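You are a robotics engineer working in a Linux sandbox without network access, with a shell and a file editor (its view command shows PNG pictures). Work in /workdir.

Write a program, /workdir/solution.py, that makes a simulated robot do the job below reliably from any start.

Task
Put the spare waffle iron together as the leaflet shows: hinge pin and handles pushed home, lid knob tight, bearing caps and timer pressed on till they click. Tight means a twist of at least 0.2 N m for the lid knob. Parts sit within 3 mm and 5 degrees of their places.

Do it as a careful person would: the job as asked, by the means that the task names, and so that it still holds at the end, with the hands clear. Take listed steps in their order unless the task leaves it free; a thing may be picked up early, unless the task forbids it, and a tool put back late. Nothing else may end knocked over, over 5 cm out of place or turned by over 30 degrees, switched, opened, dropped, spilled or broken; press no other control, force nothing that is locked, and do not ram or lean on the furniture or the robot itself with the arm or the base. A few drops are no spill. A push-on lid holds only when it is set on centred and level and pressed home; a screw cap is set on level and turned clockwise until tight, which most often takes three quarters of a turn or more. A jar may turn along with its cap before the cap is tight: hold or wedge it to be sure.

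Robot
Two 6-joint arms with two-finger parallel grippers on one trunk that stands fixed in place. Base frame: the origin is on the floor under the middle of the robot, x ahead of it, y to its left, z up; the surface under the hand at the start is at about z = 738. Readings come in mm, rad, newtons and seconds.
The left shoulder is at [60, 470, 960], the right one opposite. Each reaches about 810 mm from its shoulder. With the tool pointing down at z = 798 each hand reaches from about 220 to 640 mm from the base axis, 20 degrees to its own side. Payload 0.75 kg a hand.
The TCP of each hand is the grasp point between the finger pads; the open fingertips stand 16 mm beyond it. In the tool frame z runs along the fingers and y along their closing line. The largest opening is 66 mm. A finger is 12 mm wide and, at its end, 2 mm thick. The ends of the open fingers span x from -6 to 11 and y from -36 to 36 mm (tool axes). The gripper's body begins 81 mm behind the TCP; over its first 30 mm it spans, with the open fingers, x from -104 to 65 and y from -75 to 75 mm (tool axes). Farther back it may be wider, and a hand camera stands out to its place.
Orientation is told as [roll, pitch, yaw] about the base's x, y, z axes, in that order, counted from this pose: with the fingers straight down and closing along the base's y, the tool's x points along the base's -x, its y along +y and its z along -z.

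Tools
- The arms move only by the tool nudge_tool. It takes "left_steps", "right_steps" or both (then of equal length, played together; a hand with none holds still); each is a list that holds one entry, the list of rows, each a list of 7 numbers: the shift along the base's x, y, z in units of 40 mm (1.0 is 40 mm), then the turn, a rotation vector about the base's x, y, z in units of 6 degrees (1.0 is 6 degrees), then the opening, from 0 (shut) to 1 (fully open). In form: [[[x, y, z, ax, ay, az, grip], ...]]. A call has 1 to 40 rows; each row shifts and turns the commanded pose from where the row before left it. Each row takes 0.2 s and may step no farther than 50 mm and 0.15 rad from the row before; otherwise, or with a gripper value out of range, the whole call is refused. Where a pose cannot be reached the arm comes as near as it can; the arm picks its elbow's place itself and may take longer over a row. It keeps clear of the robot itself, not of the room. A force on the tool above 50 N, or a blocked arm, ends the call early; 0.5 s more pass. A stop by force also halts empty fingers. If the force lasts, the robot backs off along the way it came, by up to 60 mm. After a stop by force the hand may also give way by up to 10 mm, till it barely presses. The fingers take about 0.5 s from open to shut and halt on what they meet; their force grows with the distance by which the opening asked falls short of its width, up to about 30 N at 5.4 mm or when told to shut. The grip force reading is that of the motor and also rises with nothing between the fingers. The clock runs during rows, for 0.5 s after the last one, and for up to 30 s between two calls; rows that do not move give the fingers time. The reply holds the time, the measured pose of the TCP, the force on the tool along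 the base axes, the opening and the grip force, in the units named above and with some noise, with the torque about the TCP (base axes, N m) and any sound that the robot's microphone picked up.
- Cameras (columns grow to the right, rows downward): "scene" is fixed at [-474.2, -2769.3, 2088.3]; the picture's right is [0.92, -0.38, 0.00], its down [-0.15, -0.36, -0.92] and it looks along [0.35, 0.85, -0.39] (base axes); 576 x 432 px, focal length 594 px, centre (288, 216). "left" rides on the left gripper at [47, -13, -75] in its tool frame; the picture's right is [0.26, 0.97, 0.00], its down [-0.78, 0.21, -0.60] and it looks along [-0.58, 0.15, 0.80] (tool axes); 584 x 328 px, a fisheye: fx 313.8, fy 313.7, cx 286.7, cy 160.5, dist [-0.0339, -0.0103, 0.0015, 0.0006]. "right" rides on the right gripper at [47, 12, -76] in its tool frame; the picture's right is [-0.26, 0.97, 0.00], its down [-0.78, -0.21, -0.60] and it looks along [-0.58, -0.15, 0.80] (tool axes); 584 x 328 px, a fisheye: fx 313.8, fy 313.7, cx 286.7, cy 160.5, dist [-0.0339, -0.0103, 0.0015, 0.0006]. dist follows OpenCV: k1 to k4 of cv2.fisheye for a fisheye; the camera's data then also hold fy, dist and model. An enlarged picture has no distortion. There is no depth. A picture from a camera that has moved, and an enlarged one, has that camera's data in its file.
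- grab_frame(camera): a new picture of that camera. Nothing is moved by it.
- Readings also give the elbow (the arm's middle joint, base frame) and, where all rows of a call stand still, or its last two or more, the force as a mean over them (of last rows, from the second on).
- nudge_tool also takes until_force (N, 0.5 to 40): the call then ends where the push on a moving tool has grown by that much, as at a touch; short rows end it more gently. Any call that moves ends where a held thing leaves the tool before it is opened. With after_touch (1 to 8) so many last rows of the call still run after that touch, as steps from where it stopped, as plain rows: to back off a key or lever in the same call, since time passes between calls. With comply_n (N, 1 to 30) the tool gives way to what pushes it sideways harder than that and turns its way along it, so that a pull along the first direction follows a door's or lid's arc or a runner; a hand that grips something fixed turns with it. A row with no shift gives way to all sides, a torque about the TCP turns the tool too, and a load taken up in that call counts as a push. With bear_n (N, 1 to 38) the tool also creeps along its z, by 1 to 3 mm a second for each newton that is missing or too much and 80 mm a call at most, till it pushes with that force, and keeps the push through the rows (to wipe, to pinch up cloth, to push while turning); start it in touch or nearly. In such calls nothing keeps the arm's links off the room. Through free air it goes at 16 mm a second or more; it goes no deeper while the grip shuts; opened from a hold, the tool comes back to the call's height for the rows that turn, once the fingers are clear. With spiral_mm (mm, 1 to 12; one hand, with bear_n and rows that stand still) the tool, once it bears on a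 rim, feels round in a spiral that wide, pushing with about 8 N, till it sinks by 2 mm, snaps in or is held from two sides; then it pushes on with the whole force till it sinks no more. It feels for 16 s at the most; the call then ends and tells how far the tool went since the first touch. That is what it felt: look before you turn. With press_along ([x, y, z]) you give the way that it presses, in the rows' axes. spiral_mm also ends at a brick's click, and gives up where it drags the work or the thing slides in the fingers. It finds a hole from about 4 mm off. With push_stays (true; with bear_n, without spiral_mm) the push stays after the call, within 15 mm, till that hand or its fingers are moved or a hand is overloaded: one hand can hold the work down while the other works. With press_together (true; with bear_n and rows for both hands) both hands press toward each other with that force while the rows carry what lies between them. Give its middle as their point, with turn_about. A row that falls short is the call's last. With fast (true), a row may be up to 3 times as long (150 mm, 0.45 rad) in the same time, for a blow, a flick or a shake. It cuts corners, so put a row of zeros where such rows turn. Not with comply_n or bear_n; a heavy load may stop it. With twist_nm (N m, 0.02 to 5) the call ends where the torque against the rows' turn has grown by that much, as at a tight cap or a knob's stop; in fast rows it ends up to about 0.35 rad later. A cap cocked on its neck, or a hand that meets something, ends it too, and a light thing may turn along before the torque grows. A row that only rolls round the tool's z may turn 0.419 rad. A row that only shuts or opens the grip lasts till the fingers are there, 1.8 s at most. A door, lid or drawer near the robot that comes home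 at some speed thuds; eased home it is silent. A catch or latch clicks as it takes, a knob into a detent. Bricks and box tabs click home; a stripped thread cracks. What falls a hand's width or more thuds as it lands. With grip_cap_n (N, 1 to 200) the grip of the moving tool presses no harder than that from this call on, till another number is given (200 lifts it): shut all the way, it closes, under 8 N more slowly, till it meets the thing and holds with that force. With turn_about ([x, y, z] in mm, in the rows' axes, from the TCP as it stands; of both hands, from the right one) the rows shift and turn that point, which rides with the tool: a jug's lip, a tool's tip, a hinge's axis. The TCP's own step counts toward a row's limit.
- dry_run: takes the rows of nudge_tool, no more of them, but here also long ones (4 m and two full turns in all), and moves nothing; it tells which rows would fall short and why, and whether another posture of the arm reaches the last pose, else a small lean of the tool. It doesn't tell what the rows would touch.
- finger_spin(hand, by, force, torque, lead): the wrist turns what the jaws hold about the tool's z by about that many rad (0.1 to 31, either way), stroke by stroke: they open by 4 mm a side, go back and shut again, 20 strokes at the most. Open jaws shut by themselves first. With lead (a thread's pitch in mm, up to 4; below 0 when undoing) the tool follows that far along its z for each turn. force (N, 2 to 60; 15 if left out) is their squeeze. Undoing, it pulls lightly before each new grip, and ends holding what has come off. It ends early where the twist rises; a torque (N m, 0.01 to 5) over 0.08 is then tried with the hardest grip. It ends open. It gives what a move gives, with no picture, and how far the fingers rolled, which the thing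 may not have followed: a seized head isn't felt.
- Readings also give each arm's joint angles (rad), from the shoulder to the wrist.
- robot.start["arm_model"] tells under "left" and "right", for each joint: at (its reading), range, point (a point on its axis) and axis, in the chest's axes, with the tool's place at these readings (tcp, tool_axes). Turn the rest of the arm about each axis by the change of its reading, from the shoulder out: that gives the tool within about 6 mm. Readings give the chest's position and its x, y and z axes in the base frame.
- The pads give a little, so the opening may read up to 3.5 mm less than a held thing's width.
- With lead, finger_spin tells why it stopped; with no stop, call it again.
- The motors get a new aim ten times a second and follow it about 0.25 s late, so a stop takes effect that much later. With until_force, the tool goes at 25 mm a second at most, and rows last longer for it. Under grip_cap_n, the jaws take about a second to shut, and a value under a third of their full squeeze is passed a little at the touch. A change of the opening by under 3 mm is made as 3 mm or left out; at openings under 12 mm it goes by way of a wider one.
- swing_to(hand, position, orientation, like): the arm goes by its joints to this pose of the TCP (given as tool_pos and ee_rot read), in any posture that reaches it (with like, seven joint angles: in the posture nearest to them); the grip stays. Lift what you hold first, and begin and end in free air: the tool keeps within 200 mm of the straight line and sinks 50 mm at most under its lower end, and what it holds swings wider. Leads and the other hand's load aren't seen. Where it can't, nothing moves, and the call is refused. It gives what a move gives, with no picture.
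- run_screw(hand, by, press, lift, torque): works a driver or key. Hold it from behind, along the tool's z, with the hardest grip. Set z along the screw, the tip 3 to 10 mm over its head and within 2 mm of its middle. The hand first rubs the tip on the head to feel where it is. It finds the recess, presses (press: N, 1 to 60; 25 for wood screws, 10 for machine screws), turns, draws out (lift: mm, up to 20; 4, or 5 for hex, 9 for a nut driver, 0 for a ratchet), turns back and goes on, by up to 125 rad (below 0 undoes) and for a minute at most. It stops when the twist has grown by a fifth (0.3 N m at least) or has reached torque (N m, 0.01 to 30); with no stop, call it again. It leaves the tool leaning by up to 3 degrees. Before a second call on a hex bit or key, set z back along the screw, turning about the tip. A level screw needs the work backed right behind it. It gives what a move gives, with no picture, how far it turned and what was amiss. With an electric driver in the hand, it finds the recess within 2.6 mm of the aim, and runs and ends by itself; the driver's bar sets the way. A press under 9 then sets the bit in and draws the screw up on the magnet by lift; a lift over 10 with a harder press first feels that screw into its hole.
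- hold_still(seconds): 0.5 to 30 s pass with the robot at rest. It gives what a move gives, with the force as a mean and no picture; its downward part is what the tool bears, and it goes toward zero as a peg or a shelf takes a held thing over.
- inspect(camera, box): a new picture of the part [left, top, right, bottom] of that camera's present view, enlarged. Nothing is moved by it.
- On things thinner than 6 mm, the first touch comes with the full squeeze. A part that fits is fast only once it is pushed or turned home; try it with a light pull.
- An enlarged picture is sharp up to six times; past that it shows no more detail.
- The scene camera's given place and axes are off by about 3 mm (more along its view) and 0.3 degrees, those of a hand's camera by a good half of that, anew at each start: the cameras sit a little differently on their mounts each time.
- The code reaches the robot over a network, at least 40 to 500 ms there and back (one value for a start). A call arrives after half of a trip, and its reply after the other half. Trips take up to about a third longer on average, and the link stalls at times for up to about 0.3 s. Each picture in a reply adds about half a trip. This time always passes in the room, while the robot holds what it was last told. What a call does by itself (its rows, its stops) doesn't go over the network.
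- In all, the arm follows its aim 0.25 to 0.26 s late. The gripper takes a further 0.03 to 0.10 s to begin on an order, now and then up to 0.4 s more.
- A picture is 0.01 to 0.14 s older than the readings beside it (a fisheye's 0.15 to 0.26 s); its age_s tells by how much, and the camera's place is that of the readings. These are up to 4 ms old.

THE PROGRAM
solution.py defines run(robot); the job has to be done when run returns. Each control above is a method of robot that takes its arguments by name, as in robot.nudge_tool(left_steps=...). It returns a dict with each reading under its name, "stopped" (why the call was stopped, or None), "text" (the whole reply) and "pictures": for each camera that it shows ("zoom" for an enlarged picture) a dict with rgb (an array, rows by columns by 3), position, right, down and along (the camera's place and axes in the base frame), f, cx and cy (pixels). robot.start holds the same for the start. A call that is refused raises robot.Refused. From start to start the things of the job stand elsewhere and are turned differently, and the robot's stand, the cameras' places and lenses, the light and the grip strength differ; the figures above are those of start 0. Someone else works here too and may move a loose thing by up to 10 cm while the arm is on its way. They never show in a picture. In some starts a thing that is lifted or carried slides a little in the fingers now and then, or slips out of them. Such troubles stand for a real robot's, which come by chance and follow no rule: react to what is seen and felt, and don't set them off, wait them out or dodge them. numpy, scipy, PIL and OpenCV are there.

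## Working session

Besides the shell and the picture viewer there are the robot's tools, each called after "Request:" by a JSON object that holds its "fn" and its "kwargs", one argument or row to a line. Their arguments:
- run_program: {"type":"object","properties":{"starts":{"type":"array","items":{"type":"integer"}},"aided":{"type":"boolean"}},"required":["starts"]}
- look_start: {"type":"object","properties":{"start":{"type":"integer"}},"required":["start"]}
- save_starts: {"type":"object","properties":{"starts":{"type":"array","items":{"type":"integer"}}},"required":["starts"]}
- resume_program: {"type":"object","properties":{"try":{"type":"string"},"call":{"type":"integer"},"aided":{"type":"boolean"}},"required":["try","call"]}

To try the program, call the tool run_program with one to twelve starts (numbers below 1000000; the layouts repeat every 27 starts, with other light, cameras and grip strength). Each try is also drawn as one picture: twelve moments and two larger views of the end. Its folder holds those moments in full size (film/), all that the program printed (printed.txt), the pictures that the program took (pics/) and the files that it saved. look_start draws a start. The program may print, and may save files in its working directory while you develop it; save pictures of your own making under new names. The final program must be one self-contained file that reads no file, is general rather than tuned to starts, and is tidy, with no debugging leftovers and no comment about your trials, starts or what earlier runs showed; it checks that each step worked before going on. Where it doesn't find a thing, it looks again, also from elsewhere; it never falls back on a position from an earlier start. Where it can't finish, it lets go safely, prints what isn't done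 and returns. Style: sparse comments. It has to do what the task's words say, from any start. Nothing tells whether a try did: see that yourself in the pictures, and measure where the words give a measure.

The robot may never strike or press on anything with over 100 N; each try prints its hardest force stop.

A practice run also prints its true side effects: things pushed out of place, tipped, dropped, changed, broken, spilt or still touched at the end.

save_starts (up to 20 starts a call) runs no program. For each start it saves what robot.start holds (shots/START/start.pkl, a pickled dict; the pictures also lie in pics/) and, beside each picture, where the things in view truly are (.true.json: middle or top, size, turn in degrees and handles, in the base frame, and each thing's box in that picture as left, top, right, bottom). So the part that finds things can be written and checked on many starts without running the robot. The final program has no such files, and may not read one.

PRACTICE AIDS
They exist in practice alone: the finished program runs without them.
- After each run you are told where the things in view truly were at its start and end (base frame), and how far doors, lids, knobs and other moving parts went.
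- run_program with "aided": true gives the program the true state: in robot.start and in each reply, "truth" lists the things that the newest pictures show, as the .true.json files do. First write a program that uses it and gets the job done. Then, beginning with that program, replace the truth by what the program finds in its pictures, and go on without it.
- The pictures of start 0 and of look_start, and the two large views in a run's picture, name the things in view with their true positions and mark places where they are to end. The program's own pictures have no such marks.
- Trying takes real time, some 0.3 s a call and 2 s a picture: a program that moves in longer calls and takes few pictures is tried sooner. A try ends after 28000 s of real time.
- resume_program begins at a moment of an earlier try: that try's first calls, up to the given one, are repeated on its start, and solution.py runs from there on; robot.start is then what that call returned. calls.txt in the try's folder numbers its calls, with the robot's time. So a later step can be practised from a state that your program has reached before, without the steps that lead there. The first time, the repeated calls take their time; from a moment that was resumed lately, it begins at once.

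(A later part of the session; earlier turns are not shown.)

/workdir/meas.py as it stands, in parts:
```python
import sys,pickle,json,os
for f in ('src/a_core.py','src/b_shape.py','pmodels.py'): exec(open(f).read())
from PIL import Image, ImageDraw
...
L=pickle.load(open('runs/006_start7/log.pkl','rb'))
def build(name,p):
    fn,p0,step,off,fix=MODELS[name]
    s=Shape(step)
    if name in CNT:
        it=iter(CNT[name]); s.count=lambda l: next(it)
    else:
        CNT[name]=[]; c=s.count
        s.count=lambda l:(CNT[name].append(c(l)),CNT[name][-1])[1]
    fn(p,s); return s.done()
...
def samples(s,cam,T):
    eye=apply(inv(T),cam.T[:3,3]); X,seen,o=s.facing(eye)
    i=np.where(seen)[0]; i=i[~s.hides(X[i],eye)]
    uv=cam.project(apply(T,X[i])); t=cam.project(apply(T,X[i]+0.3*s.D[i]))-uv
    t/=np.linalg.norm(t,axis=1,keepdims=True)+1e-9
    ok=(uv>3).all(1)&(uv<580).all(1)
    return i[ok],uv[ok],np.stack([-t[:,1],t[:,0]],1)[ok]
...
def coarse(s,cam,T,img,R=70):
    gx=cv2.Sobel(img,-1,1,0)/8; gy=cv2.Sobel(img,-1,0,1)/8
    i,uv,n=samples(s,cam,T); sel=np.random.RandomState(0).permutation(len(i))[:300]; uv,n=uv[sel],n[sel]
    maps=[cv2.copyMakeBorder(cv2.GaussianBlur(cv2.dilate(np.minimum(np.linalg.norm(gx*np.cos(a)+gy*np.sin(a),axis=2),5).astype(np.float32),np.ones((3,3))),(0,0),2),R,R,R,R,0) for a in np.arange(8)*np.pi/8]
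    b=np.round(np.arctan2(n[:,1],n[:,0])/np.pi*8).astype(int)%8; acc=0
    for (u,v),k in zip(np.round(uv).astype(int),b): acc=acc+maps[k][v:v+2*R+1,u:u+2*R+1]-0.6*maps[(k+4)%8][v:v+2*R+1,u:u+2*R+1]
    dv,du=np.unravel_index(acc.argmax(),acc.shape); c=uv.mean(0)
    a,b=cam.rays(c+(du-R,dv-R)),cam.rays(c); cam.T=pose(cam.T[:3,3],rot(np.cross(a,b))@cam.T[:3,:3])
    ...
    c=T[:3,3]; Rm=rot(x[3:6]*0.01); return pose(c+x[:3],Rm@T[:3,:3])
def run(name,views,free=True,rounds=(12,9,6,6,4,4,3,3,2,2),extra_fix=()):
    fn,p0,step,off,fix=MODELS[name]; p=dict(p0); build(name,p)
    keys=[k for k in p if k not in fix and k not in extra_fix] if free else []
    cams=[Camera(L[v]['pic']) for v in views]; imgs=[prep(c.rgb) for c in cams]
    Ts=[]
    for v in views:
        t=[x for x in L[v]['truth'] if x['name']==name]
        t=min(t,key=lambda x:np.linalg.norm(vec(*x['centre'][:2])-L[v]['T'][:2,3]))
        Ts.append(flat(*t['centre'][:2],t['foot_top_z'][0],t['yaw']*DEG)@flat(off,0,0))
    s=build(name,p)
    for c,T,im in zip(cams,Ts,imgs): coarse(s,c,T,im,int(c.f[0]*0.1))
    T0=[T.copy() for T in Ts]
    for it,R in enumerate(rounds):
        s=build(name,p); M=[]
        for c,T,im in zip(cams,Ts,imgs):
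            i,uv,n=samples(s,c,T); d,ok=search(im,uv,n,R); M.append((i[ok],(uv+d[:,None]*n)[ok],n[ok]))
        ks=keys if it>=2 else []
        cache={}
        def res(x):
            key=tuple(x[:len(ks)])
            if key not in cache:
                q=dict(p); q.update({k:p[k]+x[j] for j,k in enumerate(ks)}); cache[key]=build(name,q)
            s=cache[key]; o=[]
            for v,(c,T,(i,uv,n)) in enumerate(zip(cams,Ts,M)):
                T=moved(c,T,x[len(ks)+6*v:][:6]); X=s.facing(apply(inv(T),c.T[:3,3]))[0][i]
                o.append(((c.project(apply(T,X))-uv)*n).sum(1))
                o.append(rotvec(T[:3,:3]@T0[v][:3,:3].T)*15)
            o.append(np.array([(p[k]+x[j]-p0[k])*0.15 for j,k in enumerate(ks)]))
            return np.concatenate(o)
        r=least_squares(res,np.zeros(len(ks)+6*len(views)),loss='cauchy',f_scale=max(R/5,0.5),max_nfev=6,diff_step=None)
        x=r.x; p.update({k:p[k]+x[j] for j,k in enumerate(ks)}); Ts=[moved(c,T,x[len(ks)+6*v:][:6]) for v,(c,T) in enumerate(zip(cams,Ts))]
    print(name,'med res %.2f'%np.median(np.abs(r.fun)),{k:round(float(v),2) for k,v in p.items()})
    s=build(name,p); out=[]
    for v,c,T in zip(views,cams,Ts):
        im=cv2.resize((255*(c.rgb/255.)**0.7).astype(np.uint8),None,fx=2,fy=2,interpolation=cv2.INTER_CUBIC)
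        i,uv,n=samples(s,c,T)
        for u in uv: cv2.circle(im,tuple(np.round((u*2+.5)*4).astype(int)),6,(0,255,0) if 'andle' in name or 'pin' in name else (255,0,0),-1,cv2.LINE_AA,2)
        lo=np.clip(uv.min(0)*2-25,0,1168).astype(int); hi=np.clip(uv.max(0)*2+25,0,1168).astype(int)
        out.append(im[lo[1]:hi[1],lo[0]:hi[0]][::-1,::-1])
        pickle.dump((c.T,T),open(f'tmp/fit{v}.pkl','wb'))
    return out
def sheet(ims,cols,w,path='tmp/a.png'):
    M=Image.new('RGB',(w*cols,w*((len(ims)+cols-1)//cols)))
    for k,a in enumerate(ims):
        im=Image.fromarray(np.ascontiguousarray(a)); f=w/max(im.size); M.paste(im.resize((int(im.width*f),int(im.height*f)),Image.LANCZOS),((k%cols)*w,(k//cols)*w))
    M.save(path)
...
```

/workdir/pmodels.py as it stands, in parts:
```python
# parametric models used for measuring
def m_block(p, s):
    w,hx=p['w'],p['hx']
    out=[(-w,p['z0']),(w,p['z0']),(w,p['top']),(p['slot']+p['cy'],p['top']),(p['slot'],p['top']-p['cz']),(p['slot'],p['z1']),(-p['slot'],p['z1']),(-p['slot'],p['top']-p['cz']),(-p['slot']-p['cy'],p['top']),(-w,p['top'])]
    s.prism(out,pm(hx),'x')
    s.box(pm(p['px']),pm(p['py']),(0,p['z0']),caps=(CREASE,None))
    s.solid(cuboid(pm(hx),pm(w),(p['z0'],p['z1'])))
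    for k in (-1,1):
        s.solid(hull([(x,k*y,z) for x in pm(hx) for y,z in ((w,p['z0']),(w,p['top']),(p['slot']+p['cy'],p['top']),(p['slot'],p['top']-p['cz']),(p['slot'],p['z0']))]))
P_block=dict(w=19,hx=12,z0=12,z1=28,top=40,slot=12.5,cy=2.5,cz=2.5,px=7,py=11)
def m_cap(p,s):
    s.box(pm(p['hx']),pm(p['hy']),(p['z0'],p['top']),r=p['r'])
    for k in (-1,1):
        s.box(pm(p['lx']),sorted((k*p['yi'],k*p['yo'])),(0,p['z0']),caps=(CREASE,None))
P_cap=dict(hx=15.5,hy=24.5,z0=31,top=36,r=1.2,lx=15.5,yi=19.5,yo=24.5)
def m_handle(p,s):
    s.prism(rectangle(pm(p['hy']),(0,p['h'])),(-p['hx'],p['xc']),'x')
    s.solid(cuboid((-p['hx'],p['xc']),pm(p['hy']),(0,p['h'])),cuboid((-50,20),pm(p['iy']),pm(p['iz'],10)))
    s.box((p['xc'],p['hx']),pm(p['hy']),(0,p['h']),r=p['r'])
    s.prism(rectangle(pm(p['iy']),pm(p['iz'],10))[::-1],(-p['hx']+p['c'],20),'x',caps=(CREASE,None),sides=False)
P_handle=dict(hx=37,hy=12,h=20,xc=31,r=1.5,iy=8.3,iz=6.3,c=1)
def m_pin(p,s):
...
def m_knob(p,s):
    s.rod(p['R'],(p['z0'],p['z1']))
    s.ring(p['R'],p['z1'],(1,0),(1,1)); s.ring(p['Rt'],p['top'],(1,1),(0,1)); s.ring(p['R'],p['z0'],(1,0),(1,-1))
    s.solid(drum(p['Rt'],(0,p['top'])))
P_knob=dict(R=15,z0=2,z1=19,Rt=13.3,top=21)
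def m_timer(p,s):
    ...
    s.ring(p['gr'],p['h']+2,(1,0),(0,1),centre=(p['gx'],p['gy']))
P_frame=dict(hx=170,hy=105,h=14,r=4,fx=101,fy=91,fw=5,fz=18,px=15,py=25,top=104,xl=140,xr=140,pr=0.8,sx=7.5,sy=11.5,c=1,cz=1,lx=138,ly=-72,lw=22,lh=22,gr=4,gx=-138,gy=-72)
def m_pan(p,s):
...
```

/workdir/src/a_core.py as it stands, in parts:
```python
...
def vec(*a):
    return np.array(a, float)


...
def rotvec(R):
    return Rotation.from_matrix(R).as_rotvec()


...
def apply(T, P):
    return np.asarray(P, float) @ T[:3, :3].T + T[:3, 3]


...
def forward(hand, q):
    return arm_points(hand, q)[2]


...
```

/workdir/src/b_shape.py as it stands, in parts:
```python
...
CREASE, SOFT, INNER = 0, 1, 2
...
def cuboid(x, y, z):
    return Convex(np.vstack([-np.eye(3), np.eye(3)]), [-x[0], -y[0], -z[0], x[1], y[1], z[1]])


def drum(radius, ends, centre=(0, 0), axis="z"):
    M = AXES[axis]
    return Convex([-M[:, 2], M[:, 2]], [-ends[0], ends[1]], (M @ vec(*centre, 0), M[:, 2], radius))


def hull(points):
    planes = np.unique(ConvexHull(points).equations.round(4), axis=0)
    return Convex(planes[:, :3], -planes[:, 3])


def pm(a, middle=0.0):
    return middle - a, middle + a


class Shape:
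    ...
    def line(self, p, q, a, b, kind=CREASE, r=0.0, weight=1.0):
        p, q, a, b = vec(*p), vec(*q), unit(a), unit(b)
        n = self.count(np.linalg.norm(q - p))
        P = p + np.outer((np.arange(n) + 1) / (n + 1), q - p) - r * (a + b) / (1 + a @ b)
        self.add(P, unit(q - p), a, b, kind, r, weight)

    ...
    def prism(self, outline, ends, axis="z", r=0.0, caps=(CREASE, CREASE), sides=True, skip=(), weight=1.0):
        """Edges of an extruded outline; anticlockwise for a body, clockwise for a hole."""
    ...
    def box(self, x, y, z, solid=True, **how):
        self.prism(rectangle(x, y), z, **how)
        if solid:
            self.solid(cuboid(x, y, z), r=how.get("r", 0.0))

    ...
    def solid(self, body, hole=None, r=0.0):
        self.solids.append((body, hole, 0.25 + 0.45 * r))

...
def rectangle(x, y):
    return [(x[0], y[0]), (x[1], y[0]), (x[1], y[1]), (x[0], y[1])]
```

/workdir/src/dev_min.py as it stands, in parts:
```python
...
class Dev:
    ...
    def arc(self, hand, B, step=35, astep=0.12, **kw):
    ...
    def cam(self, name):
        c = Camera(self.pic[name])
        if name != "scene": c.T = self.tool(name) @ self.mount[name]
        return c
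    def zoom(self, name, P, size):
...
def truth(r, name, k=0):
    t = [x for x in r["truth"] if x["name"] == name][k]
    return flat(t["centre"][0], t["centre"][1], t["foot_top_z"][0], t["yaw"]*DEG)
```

View /workdir/tmp/a.png

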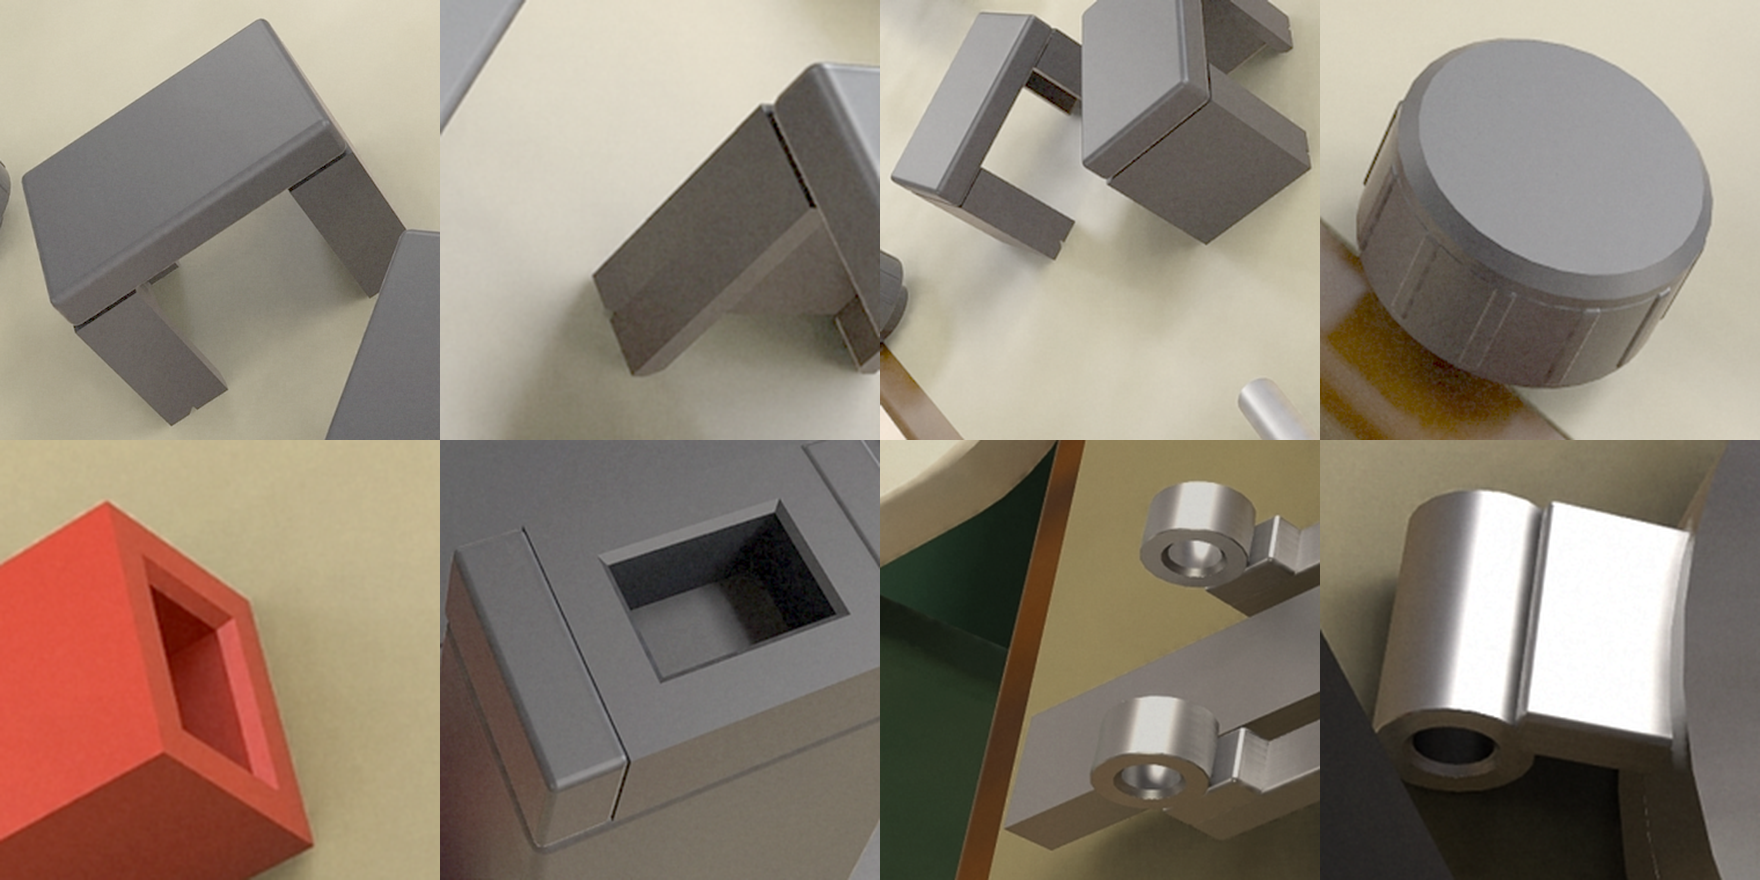

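```bash
cd /workdir; python3 - <<'EOF'
s=open('pmodels.py').read()
a=s.index('def m_block');b=s.index('def m_handle')
s=s[:a]+'''def m_block(p, s):
    w,hx,t,c=p['w'],p['hx'],p['top'],p['c']
    half=[(w,p['z0']),(w,t-c),(w-c,t),(p['slot']+c,t),(p['slot'],t-c),(p['slot'],p['z1'])]
    s.prism(half+[(-y,z) for y,z in half[::-1]],pm(hx),'x')
    s.box(pm(p['px']),pm(p['py']),(0,p['z0']),caps=(CREASE,None))
    s.solid(cuboid(pm(hx),pm(w),(p['z0'],p['z1'])))
    for k in (-1,1):
        s.solid(hull([(x,k*y,z) for x in pm(hx) for y,z in half]))
P_block=dict(w=19,hx=12,z0=12,z1=28,top=40,slot=11.4,c=1.5,px=6.6,py=10.5)
def m_cap(p,s):
    s.box(pm(p['hx']),pm(p['hy']),(p['z0'],p['top']),r=1.5)
    for k in (-1,1):
        y=sorted((k*p['yi'],k*p['hy']))
        s.box(pm(p['hx']),y,(0,p['z0']),caps=(CREASE,None),solid=False,skip=(0 if k>0 else 2,))
        s.solid(cuboid(pm(p['hx']),y,(0,p['z0'])),cuboid(pm(12.5),pm(19.5),(-5,50)))
        for j in (-1,1):
            s.line((j*p['hx'],k*p['yi'],1),(j*p['hx'],k*p['yi'],p['z0']),(j,0,0),(0,-k,0))
            s.line((j*p['xi'],k*p['yi'],1),(j*p['xi'],k*p['yi'],p['z0']),(-j,0,0),(0,-k,0))
P_cap=dict(hx=15.5,hy=24.5,z0=30,top=36,yi=12.5,xi=12.5)
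'''+s[b:]
s=s.replace("P_knob=dict(R=15,z0=2,","P_knob=dict(R=15,z0=6.5,").replace("s.solid(drum(p['Rt'],(0,p['top'])))","s.solid(drum(p['Rt'],(6,p['top'])))")
s=s.replace("(0,p['h']),r=p['r'])\n    s.prism(rectangle(pm(p['iy'])","(0,p['h']),r=1.5)\n    s.prism(rectangle(pm(p['iy'])")
open('pmodels.py','w').write(s)
EOF
cat > m2.py <<'EOF'
from meas import *
ims=[]
for n,v in (('bearing block',[0,1,2]),('bearing cap',[3,4,5]),('iron handle',[6,7,8]),('hinge pin',[9,11]),('lid knob',[12,13,14])): run(n,v)
RR=(16,12,12,9,9,6,6,4,4,3,3,2,2)
ims+=run('waffle iron frame',[18,19,20,21,22,23],rounds=RR)
ims+=run('drip pan',[24,25,26],rounds=RR)
sheet(ims,3,600)
EOF
time python3 m2.py
```

```text
bearing block med res 0.22 {'w': 19.0, 'hx': 12.0, 'z0': 12.2, 'z1': 27.75, 'top': 40.0, 'slot': 11.37, 'c': 1.04, 'px': 6.39, 'py': 10.37}
bearing cap med res 0.24 {'hx': 15.58, 'hy': 24.5, 'z0': 29.2, 'top': 36.0, 'yi': 12.6, 'xi': 12.21}
iron handle med res 0.10 {'hx': 37.0, 'hy': 12.03, 'h': 20.15, 'xc': 30.91, 'r': 1.5, 'iy': 8.03, 'iz': 6.17, 'c': 1.68}
hinge pin med res 0.30 {'hx': 9.7, 'hy': 45.0, 'y1': -14.87, 'h': 19.25, 'r': 2.08, 'R': 3.59, 'rt': -0.13}
lid knob med res 0.29 {'R': 15.0, 'z0': 6.22, 'z1': 18.57, 'Rt': 13.31, 'top': 21.0}
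waffle iron frame med res 0.35 {'hx': 170.0, 'hy': 105.0, 'h': 23.76, 'r': 10.29, 'fx': 103.55, 'fy': 93.58, 'fw': 3.23, 'fz': 19.64, 'px': 13.88, 'py': 27.44, 'top': 104.0, 'xl': 151.39, 'xr': 145.23, 'pr': -0.36, 'sx': 7.88, 'sy': 12.54, 'c': -0.02, 'cz': 0.1, 'lx': 137.9, 'ly': -71.06, 'lw': 22.4, 'lh': 22.28, 'gr': 2.43, 'gx': -125.53, 'gy': -73.23}
drip pan med res 0.41 {'hx': 100.0, 'hy': 90.0, 'h': 13.98, 't': 0.0, 'r': 4.93, 'f': -1.47, 'tx': 22.12, 'ty0': 87.13, 'ty1': 91.6, 'tz': 16.97, 'top': 32.0}
real	0m33.172s
user	0m47.618s
sys	0m0.527s
```

View /workdir/tmp/a.png

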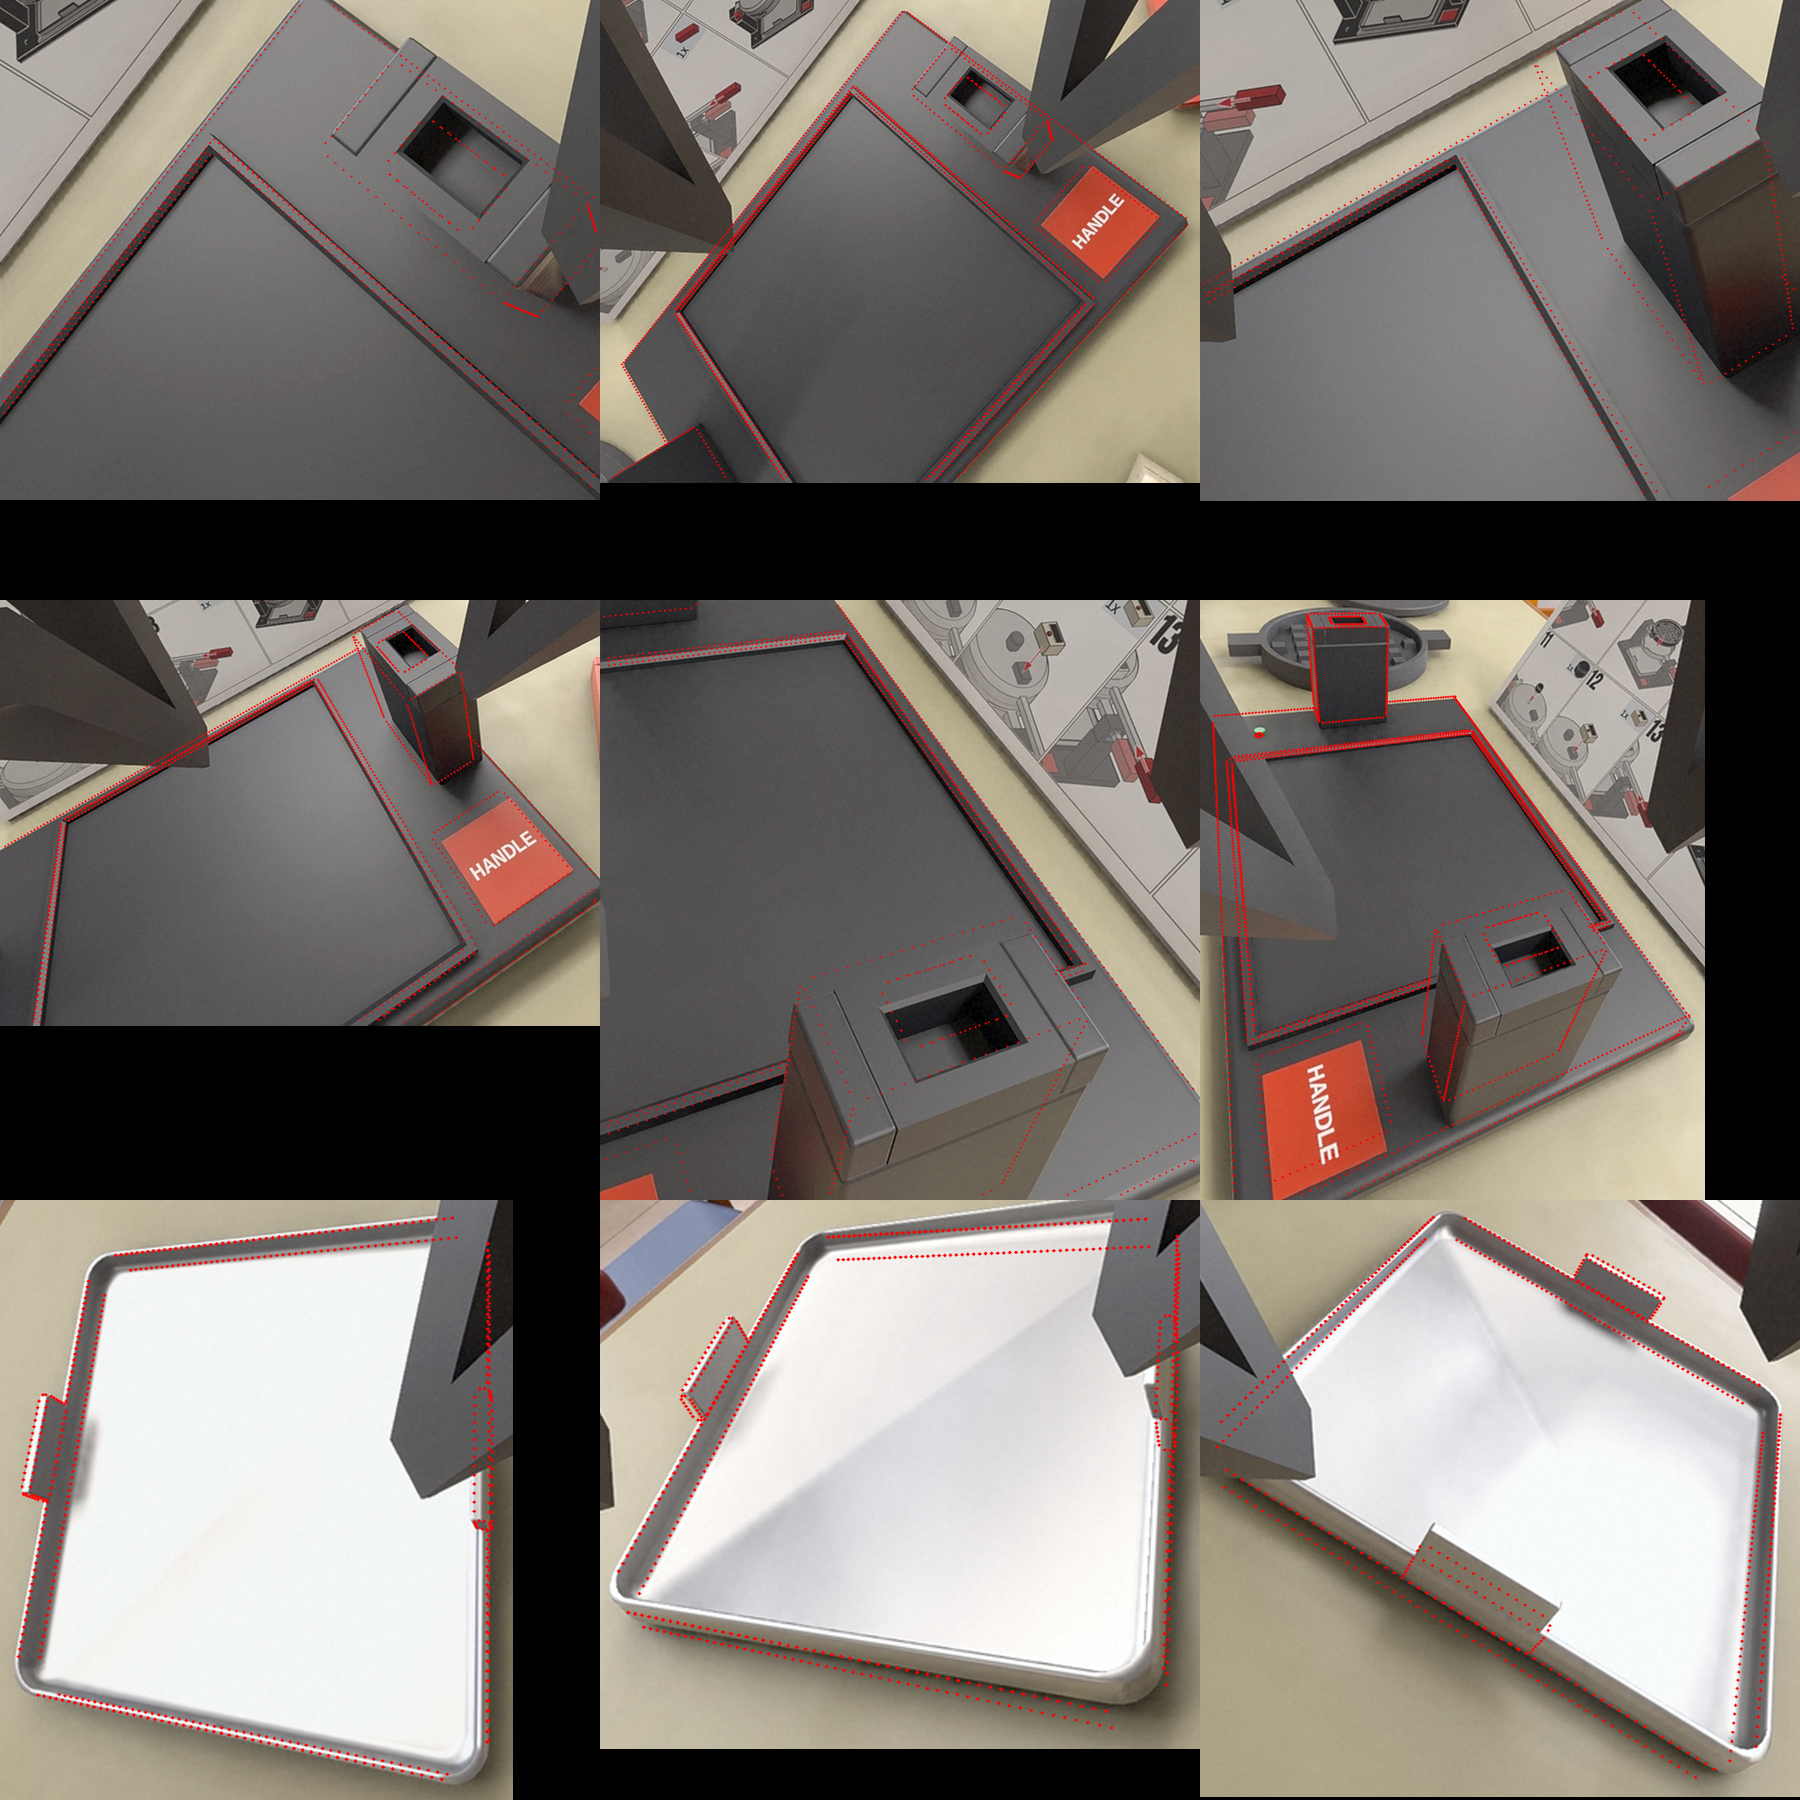

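```bash
cd /workdir; cat > exp3.py <<'EOF'

def run(robot):
    d = Dev(robot)
    r0 = robot.start
    LOG = []
    d.arc("left", forward("left", vec(0.0,-0.9,1.6,0,1.6,0)))
    d.arc("right", forward("right", vec(0.0,-0.9,1.6,0,1.6,0)))
    for name, feats in (("waffle iron frame", [((-120,0,50),200),((120,0,50),200),((0,0,30),330)]), ("drip pan", [((0,0,10),220)]), ("iron housing", [((-110,0,20),190),((90,0,20),230)]),
         ("iron lid", [((-100,0,20),190),((70,0,20),230)]), ("eared waffle grid", [((0,0,10),220)]), ("bossed waffle grid", [((0,0,20),180)])):
        T0 = truth(r0, name)
        for j,(f,size) in enumerate(feats):
            z = d.zoom("scene", apply(T0, f), size)
            if z: LOG.append(dict(name=name, k=0, j=j, hand="scene", pic=z["pictures"]["zoom"], T=T0, view=(0,0), truth=z["truth"]))
    pickle.dump(LOG, open("log.pkl", "wb"))
EOF
cat src/a_core.py src/dev_min.py exp3.py > solution.py
```

```text
(no output)
```

Request:
{"fn": "run_program", "kwargs": {
  "starts": [1,3,4,8,11],
  "aided": true
}}

```text
start 1: the program ran to its end; ended at 1 s after 10 calls; force stops 0; side effects: none; picture: runs/007_start1/film.png
truly, at the start (base frame, mm): waffle iron frame middle [635.0, -116.0, 795.0], turned -85.0 degrees; drip pan middle [701.0, -568.0, 759.0], turned 25.0 degrees; bearing block middle [434.0, -18.0, 763.0], turned -117.0 degrees; bearing block middle [462.0, -115.0, 763.0], turned -97.0 degrees; iron housing middle [371.0, 271.0, 767.0], turned -84.0 degrees; eared waffle grid middle [628.0, 184.0, 755.0], turned -86.0 degrees; bossed waffle grid middle [669.0, 393.0, 772.0], turned -89.0 degrees; iron lid middle [447.0, -562.0, 766.0], turned -86.0 degrees; hinge pin middle [456.0, -183.0, 753.0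], turned -80.0 degrees; iron handle middle [457.0, -282.0, 753.0], turned -134.0 degrees; iron handle middle [742.0, -358.0, 753.0], turned 100.0 degrees; bearing cap middle [363.0, -200.0, 761.0], turned -23.0 degrees; bearing cap middle [391.0, -82.0, 761.0], turned -168.0 degrees; lid knob middle [329.0, -304.0, 753.0], turned 129.0 degrees; clip-on timer middle [313.0, -25.0, 753.0], turned -69.0 degrees
truly, at the end (base frame, mm): waffle iron frame middle [635.0, -116.0, 795.0], turned -85.0 degrees; drip pan middle [701.0, -568.0, 759.0], turned 25.0 degrees; bearing block middle [434.0, -18.0, 763.0], turned -117.0 degrees; bearing block middle [462.0, -115.0, 763.0], turned -97.0 degrees; iron housing middle [371.0, 271.0, 767.0], turned -84.0 degrees; eared waffle grid middle [628.0, 184.0, 755.0], turned -86.0 degrees; bossed waffle grid middle [669.0, 393.0, 772.0], turned -89.0 degrees; iron lid middle [447.0, -562.0, 766.0], turned -86.0 degrees; hinge pin middle [456.0, -183.0, 753.0], turned -80.0 degrees; iron handle middle [457.0, -282.0, 753.0], turned -134.0 degrees; iron handle middle [742.0, -358.0, 753.0], turned 100.0 degrees; bearing cap middle [363.0, -200.0, 761.0], turned -23.0 degrees; bearing cap middle [391.0, -82.0, 761.0], turned -168.0 degrees; lid knob middle [329.0, -304.0, 753.0], turned 129.0 degrees; clip-on timer middle [313.0, -25.0, 753.0], turned -69.0 degrees
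unreachable left [[-6.70000e-01  0.00000e+00  7.50000e-01  2.04560e+02]
 [ 0.00000e+00  1.00000e+00  0.00000e+00  4.70000e+02]
 [-7.50000e-01  0.00000e+00 -6.70000e-01  1.28981e+03]
 [ 0.00000e+00  0.00000e+00  0.00000e+00  1.00000e+00]]
unreachable right [[-6.70000e-01  0.00000e+00  7.50000e-01  2.04560e+02]
 [ 0.00000e+00  1.00000e+00  0.00000e+00 -4.70000e+02]
 [-7.50000e-01  0.00000e+00 -6.70000e-01  1.28981e+03]
 [ 0.00000e+00  0.00000e+00  0.00000e+00  1.00000e+00]]

start 3: the program ran to its end; ended at 1 s after 10 calls; force stops 0; side effects: none; picture: runs/007_start3/film.png
truly, at the start (base frame, mm): waffle iron frame middle [618.0, -188.0, 800.0], turned -90.0 degrees; drip pan middle [723.0, -656.0, 764.0], turned -155.0 degrees; bearing block middle [316.0, -112.0, 768.0], turned -37.0 degrees; bearing block middle [393.0, -385.0, 768.0], turned 3.0 degrees; iron housing middle [408.0, 216.0, 773.0], turned -91.0 degrees; eared waffle grid middle [636.0, 101.0, 761.0], turned -90.0 degrees; bossed waffle grid middle [674.0, 314.0, 777.0], turned 77.0 degrees; iron lid middle [388.0, -639.0, 771.0], turned -92.0 degrees; hinge pin middle [348.0, -264.0, 758.0], turned -71.0 degrees; iron handle middle [473.0, -294.0, 758.0], turned -78.0 degrees; iron handle middle [650.0, -466.0, 758.0], turned -37.0 degrees; bearing cap middle [447.0, -36.0, 766.0], turned -110.0 degrees; bearing cap middle [318.0, -356.0, 766.0], turned -24.0 degrees; lid knob middle [384.0, -97.0, 759.0], turned 172.0 degrees; clip-on timer middle [446.0, -193.0, 758.0], turned -122.0 degrees
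truly, at the end (base frame, mm): waffle iron frame middle [618.0, -188.0, 800.0], turned -90.0 degrees; drip pan middle [723.0, -656.0, 764.0], turned -155.0 degrees; bearing block middle [316.0, -112.0, 768.0], turned -37.0 degrees; bearing block middle [393.0, -385.0, 768.0], turned 3.0 degrees; iron housing middle [408.0, 216.0, 773.0], turned -91.0 degrees; eared waffle grid middle [636.0, 101.0, 761.0], turned -90.0 degrees; bossed waffle grid middle [674.0, 314.0, 777.0], turned 77.0 degrees; iron lid middle [388.0, -639.0, 771.0], turned -92.0 degrees; hinge pin middle [348.0, -264.0, 758.0], turned -71.0 degrees; iron handle middle [473.0, -294.0, 758.0], turned -78.0 degrees; iron handle middle [650.0, -466.0, 758.0], turned -37.0 degrees; bearing cap middle [447.0, -36.0, 766.0], turned -110.0 degrees; bearing cap middle [318.0, -356.0, 766.0], turned -24.0 degrees; lid knob middle [384.0, -97.0, 759.0], turned 172.0 degrees; clip-on timer middle [446.0, -193.0, 758.0], turned -122.0 degrees
unreachable left [[-6.70000e-01  0.00000e+00  7.50000e-01  2.04560e+02]
 [ 0.00000e+00  1.00000e+00  0.00000e+00  4.70000e+02]
 [-7.50000e-01  0.00000e+00 -6.70000e-01  1.28981e+03]
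 [ 0.00000e+00  0.00000e+00  0.00000e+00  1.00000e+00]]
unreachable right [[-6.70000e-01  0.00000e+00  7.50000e-01  2.04560e+02]
 [ 0.00000e+00  1.00000e+00  0.00000e+00 -4.70000e+02]
 [-7.50000e-01  0.00000e+00 -6.70000e-01  1.28981e+03]
 [ 0.00000e+00  0.00000e+00  0.00000e+00  1.00000e+00]]

start 4: the program ran to its end; ended at 1 s after 10 calls; force stops 0; side effects: none; picture: runs/007_start4/film.png
truly, at the start (base frame, mm): waffle iron frame middle [683.0, -225.0, 796.0], turned -90.0 degrees; drip pan middle [757.0, -643.0, 760.0], turned -39.0 degrees; bearing block middle [353.0, -309.0, 764.0], turned -163.0 degrees; bearing block middle [529.0, -113.0, 764.0], turned -139.0 degrees; iron housing middle [426.0, 138.0, 768.0], turned -91.0 degrees; eared waffle grid middle [683.0, 103.0, 756.0], turned -88.0 degrees; bossed waffle grid middle [717.0, 330.0, 773.0], turned 2.0 degrees; iron lid middle [444.0, -664.0, 767.0], turned -90.0 degrees; hinge pin middle [490.0, -237.0, 754.0], turned -53.0 degrees; iron handle middle [487.0, -331.0, 754.0], turned -112.0 degrees; iron handle middle [578.0, -451.0, 754.0], turned -80.0 degrees; bearing cap middle [336.0, -138.0, 762.0], turned 174.0 degrees; bearing cap middle [435.0, -149.0, 762.0], turned 49.0 degrees; lid knob middle [382.0, -382.0, 754.0], turned 176.0 degrees; clip-on timer middle [711.0, -449.0, 754.0], turned 13.0 degrees
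truly, at the end (base frame, mm): waffle iron frame middle [683.0, -225.0, 796.0], turned -90.0 degrees; drip pan middle [757.0, -643.0, 760.0], turned -39.0 degrees; bearing block middle [353.0, -309.0, 764.0], turned -163.0 degrees; bearing block middle [529.0, -113.0, 764.0], turned -139.0 degrees; iron housing middle [426.0, 138.0, 768.0], turned -91.0 degrees; eared waffle grid middle [683.0, 103.0, 756.0], turned -88.0 degrees; bossed waffle grid middle [717.0, 330.0, 773.0], turned 2.0 degrees; iron lid middle [444.0, -664.0, 767.0], turned -90.0 degrees; hinge pin middle [490.0, -237.0, 754.0], turned -53.0 degrees; iron handle middle [487.0, -331.0, 754.0], turned -112.0 degrees; iron handle middle [578.0, -451.0, 754.0], turned -80.0 degrees; bearing cap middle [336.0, -138.0, 762.0], turned 174.0 degrees; bearing cap middle [435.0, -149.0, 762.0], turned 49.0 degrees; lid knob middle [382.0, -382.0, 754.0], turned 176.0 degrees; clip-on timer middle [711.0, -449.0, 754.0], turned 13.0 degrees
unreachable left [[-6.70000e-01  0.00000e+00  7.50000e-01  2.04560e+02]
 [ 0.00000e+00  1.00000e+00  0.00000e+00  4.70000e+02]
 [-7.50000e-01  0.00000e+00 -6.70000e-01  1.28981e+03]
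 [ 0.00000e+00  0.00000e+00  0.00000e+00  1.00000e+00]]
unreachable right [[-6.70000e-01  0.00000e+00  7.50000e-01  2.04560e+02]
 [ 0.00000e+00  1.00000e+00  0.00000e+00 -4.70000e+02]
 [-7.50000e-01  0.00000e+00 -6.70000e-01  1.28981e+03]
 [ 0.00000e+00  0.00000e+00  0.00000e+00  1.00000e+00]]

start 8: the program ran to its end; ended at 2 s after 10 calls; force stops 0; side effects: none; picture: runs/007_start8/film.png
truly, at the start (base frame, mm): waffle iron frame middle [596.0, -124.0, 799.0], turned -95.0 degrees; drip pan middle [593.0, -562.0, 763.0], turned 85.0 degrees; bearing block middle [434.0, 21.0, 767.0], turned -16.0 degrees; bearing block middle [539.0, -391.0, 767.0], turned -44.0 degrees; iron housing middle [393.0, 274.0, 772.0], turned -93.0 degrees; eared waffle grid middle [634.0, 157.0, 760.0], turned -98.0 degrees; bossed waffle grid middle [762.0, 362.0, 776.0], turned -1.0 degrees; iron lid middle [369.0, -483.0, 770.0], turned -93.0 degrees; hinge pin middle [297.0, -215.0, 757.0], turned -74.0 degrees; iron handle middle [422.0, -241.0, 757.0], turned 26.0 degrees; iron handle middle [645.0, -434.0, 757.0], turned 174.0 degrees; bearing cap middle [320.0, -35.0, 765.0], turned 77.0 degrees; bearing cap middle [359.0, -147.0, 765.0], turned 33.0 degrees; lid knob middle [449.0, -45.0, 758.0], turned 159.0 degrees; clip-on timer middle [436.0, -150.0, 757.0], turned -24.0 degrees
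truly, at the end (base frame, mm): waffle iron frame middle [596.0, -124.0, 799.0], turned -95.0 degrees; drip pan middle [593.0, -562.0, 763.0], turned 85.0 degrees; bearing block middle [434.0, 21.0, 767.0], turned -16.0 degrees; bearing block middle [539.0, -391.0, 767.0], turned -44.0 degrees; iron housing middle [393.0, 274.0, 772.0], turned -93.0 degrees; eared waffle grid middle [634.0, 157.0, 760.0], turned -98.0 degrees; bossed waffle grid middle [762.0, 362.0, 776.0], turned -1.0 degrees; iron lid middle [369.0, -483.0, 770.0], turned -93.0 degrees; hinge pin middle [297.0, -215.0, 757.0], turned -74.0 degrees; iron handle middle [422.0, -241.0, 757.0], turned 26.0 degrees; iron handle middle [645.0, -434.0, 757.0], turned 174.0 degrees; bearing cap middle [320.0, -35.0, 765.0], turned 77.0 degrees; bearing cap middle [359.0, -147.0, 765.0], turned 33.0 degrees; lid knob middle [449.0, -45.0, 758.0], turned 159.0 degrees; clip-on timer middle [436.0, -150.0, 757.0], turned -24.0 degrees
unreachable left [[-6.70000e-01  0.00000e+00  7.50000e-01  2.04560e+02]
 [ 0.00000e+00  1.00000e+00  0.00000e+00  4.70000e+02]
 [-7.50000e-01  0.00000e+00 -6.70000e-01  1.28981e+03]
 [ 0.00000e+00  0.00000e+00  0.00000e+00  1.00000e+00]]
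unreachable right [[-6.70000e-01  0.00000e+00  7.50000e-01  2.04560e+02]
 [ 0.00000e+00  1.00000e+00  0.00000e+00 -4.70000e+02]
 [-7.50000e-01  0.00000e+00 -6.70000e-01  1.28981e+03]
 [ 0.00000e+00  0.00000e+00  0.00000e+00  1.00000e+00]]

start 11: the program ran to its end; ended at 2 s after 10 calls; force stops 0; side effects: none; picture: runs/007_start11/film.png
truly, at the start (base frame, mm): waffle iron frame middle [592.0, -108.0, 789.0], turned -97.0 degrees; drip pan middle [651.0, -575.0, 753.0], turned -82.0 degrees; bearing block middle [302.0, -20.0, 757.0], turned 62.0 degrees; bearing block middle [358.0, 30.0, 757.0], turned -86.0 degrees; iron housing middle [389.0, 272.0, 761.0], turned -95.0 degrees; eared waffle grid middle [658.0, 192.0, 749.0], turned -97.0 degrees; bossed waffle grid middle [679.0, 437.0, 766.0], turned 131.0 degrees; iron lid middle [333.0, -494.0, 760.0], turned -99.0 degrees; hinge pin middle [556.0, -383.0, 747.0], turned -90.0 degrees; iron handle middle [425.0, -146.0, 747.0], turned -123.0 degrees; iron handle middle [441.0, 6.0, 747.0], turned 128.0 degrees; bearing cap middle [352.0, -181.0, 755.0], turned -166.0 degrees; bearing cap middle [284.0, -104.0, 755.0], turned 87.0 degrees; lid knob middle [434.0, -250.0, 747.0], turned -80.0 degrees; clip-on timer middle [367.0, -246.0, 747.0], turned -11.0 degrees
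truly, at the end (base frame, mm): waffle iron frame middle [592.0, -108.0, 789.0], turned -97.0 degrees; drip pan middle [651.0, -575.0, 753.0], turned -82.0 degrees; bearing block middle [302.0, -20.0, 757.0], turned 62.0 degrees; bearing block middle [358.0, 30.0, 757.0], turned -86.0 degrees; iron housing middle [389.0, 272.0, 761.0], turned -95.0 degrees; eared waffle grid middle [658.0, 192.0, 749.0], turned -97.0 degrees; bossed waffle grid middle [679.0, 437.0, 766.0], turned 131.0 degrees; iron lid middle [333.0, -494.0, 760.0], turned -99.0 degrees; hinge pin middle [556.0, -383.0, 747.0], turned -90.0 degrees; iron handle middle [425.0, -146.0, 747.0], turned -123.0 degrees; iron handle middle [441.0, 6.0, 747.0], turned 128.0 degrees; bearing cap middle [352.0, -181.0, 755.0], turned -166.0 degrees; bearing cap middle [284.0, -104.0, 755.0], turned 87.0 degrees; lid knob middle [434.0, -250.0, 747.0], turned -80.0 degrees; clip-on timer middle [367.0, -246.0, 747.0], turned -11.0 degrees
unreachable left [[-6.70000e-01  0.00000e+00  7.50000e-01  2.04560e+02]
 [ 0.00000e+00  1.00000e+00  0.00000e+00  4.70000e+02]
 [-7.50000e-01  0.00000e+00 -6.70000e-01  1.28981e+03]
 [ 0.00000e+00  0.00000e+00  0.00000e+00  1.00000e+00]]
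unreachable right [[-6.70000e-01  0.00000e+00  7.50000e-01  2.04560e+02]
 [ 0.00000e+00  1.00000e+00  0.00000e+00 -4.70000e+02]
 [-7.50000e-01  0.00000e+00 -6.70000e-01  1.28981e+03]
 [ 0.00000e+00  0.00000e+00  0.00000e+00  1.00000e+00]]
```

```bash
cd /workdir; ls runs
```

```text
003_start0
004_start0
005_start1
006_start7
007_start1
007_start11
007_start3
007_start4
007_start8
```

```bash
cd /workdir; python3 - <<'EOF'
s=open('meas.py').read()
s=s.replace("def build(name,p):","for k in (1,3,4,8,11): L+=[dict(e,start=k) for e in pickle.load(open(f'runs/007_start{k}/log.pkl','rb'))]\ndef build(name,p):",1)
s=s.replace("ok=(uv>3).all(1)&(uv<580).all(1)","ok=(uv>3).all(1)&(uv<vec(*cam.rgb.shape[1::-1])-4).all(1)")
s=s.replace("coarse(s,c,T,im,int(c.f[0]*0.1))","coarse(s,c,T,im,int(c.f[0]*(0.1 if c.rgb.shape[0]>500 else 0.016)))")
s=s.replace("o.append(rotvec(T[:3,:3]@T0[v][:3,:3].T)*15)","sc=c.rgb.shape[0]<500; w=rotvec(T[:3,:3]@T0[v][:3,:3].T); dd=(T[:3,3]-T0[v][:3,3])@c.T[:3,2]\n                o.append(np.repeat(np.r_[w*(vec(100,100,60) if sc else 5),dd*(0.1 if sc else 0.002)],25))")
s=s.replace("lo=np.clip(uv.min(0)*2-25,0,1168).astype(int); hi=np.clip(uv.max(0)*2+25,0,1168).astype(int)\n        out.append(im[lo[1]:hi[1],lo[0]:hi[0]][::-1,::-1])","lo=np.clip(uv.min(0)*2-25,0,1168).astype(int); hi=np.clip(uv.max(0)*2+25,0,1168).astype(int); f=-1 if c.rgb.shape[0]>500 else 1\n        out.append(im[lo[1]:hi[1],lo[0]:hi[0]][::f,::f])")
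s=s.replace("def run(name,views,free=True,","def V(name,j=None): return [i for i,e in enumerate(L) if e['hand']=='scene' and e['name']==name and (j is None or e['j'] in j)]\ndef run(name,views,free=True,")
open('meas.py','w').write(s)
s=open('pmodels.py').read()
s=s.replace("P_frame=dict(hx=170,hy=105,h=14,r=4,fx=101,fy=91,fw=5,fz=18,px=15,py=25,top=104,xl=140,xr=140,","P_frame=dict(hx=170,hy=105,h=16,r=4,fx=102,fy=92,fw=5,fz=20,px=14,py=27,top=104,xl=148,xr=148,").replace("lx=138,ly=-72,lw=22,lh=22,gr=4,gx=-138,gy=-72","lx=140,ly=-70,lw=22,lh=22,gr=4,gx=-140,gy=-70")
open('pmodels.py','w').write(s)
EOF
cat > m2.py <<'EOF'
from meas import *
RR=(10,8,8,8,6,6,4,4,3,3,2,2)
v=V('waffle iron frame',(0,1));print(v)
ims=run('waffle iron frame',v,rounds=RR,extra_fix=('c','cz','pr','gr'))
sheet(ims,5,380)
EOF
time python3 m2.py
```

```text
[52, 53, 62, 63, 72, 73, 82, 83, 92, 93]
waffle iron frame med res 0.42 {'hx': 170.0, 'hy': 105.0, 'h': 17.14, 'r': 3.42, 'fx': 103.02, 'fy': 91.58, 'fw': 5.24, 'fz': 19.92, 'px': 14.86, 'py': 27.28, 'top': 104.0, 'xl': 149.18, 'xr': 150.63, 'pr': 0.8, 'sx': 7.19, 'sy': 11.19, 'c': 1.0, 'cz': 1.0, 'lx': 140.94, 'ly': -69.25, 'lw': 21.65, 'lh': 19.4, 'gr': 4.0, 'gx': -138.74, 'gy': -70.8}
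real	0m41.757s
user	0m53.020s
sys	0m0.460s
```

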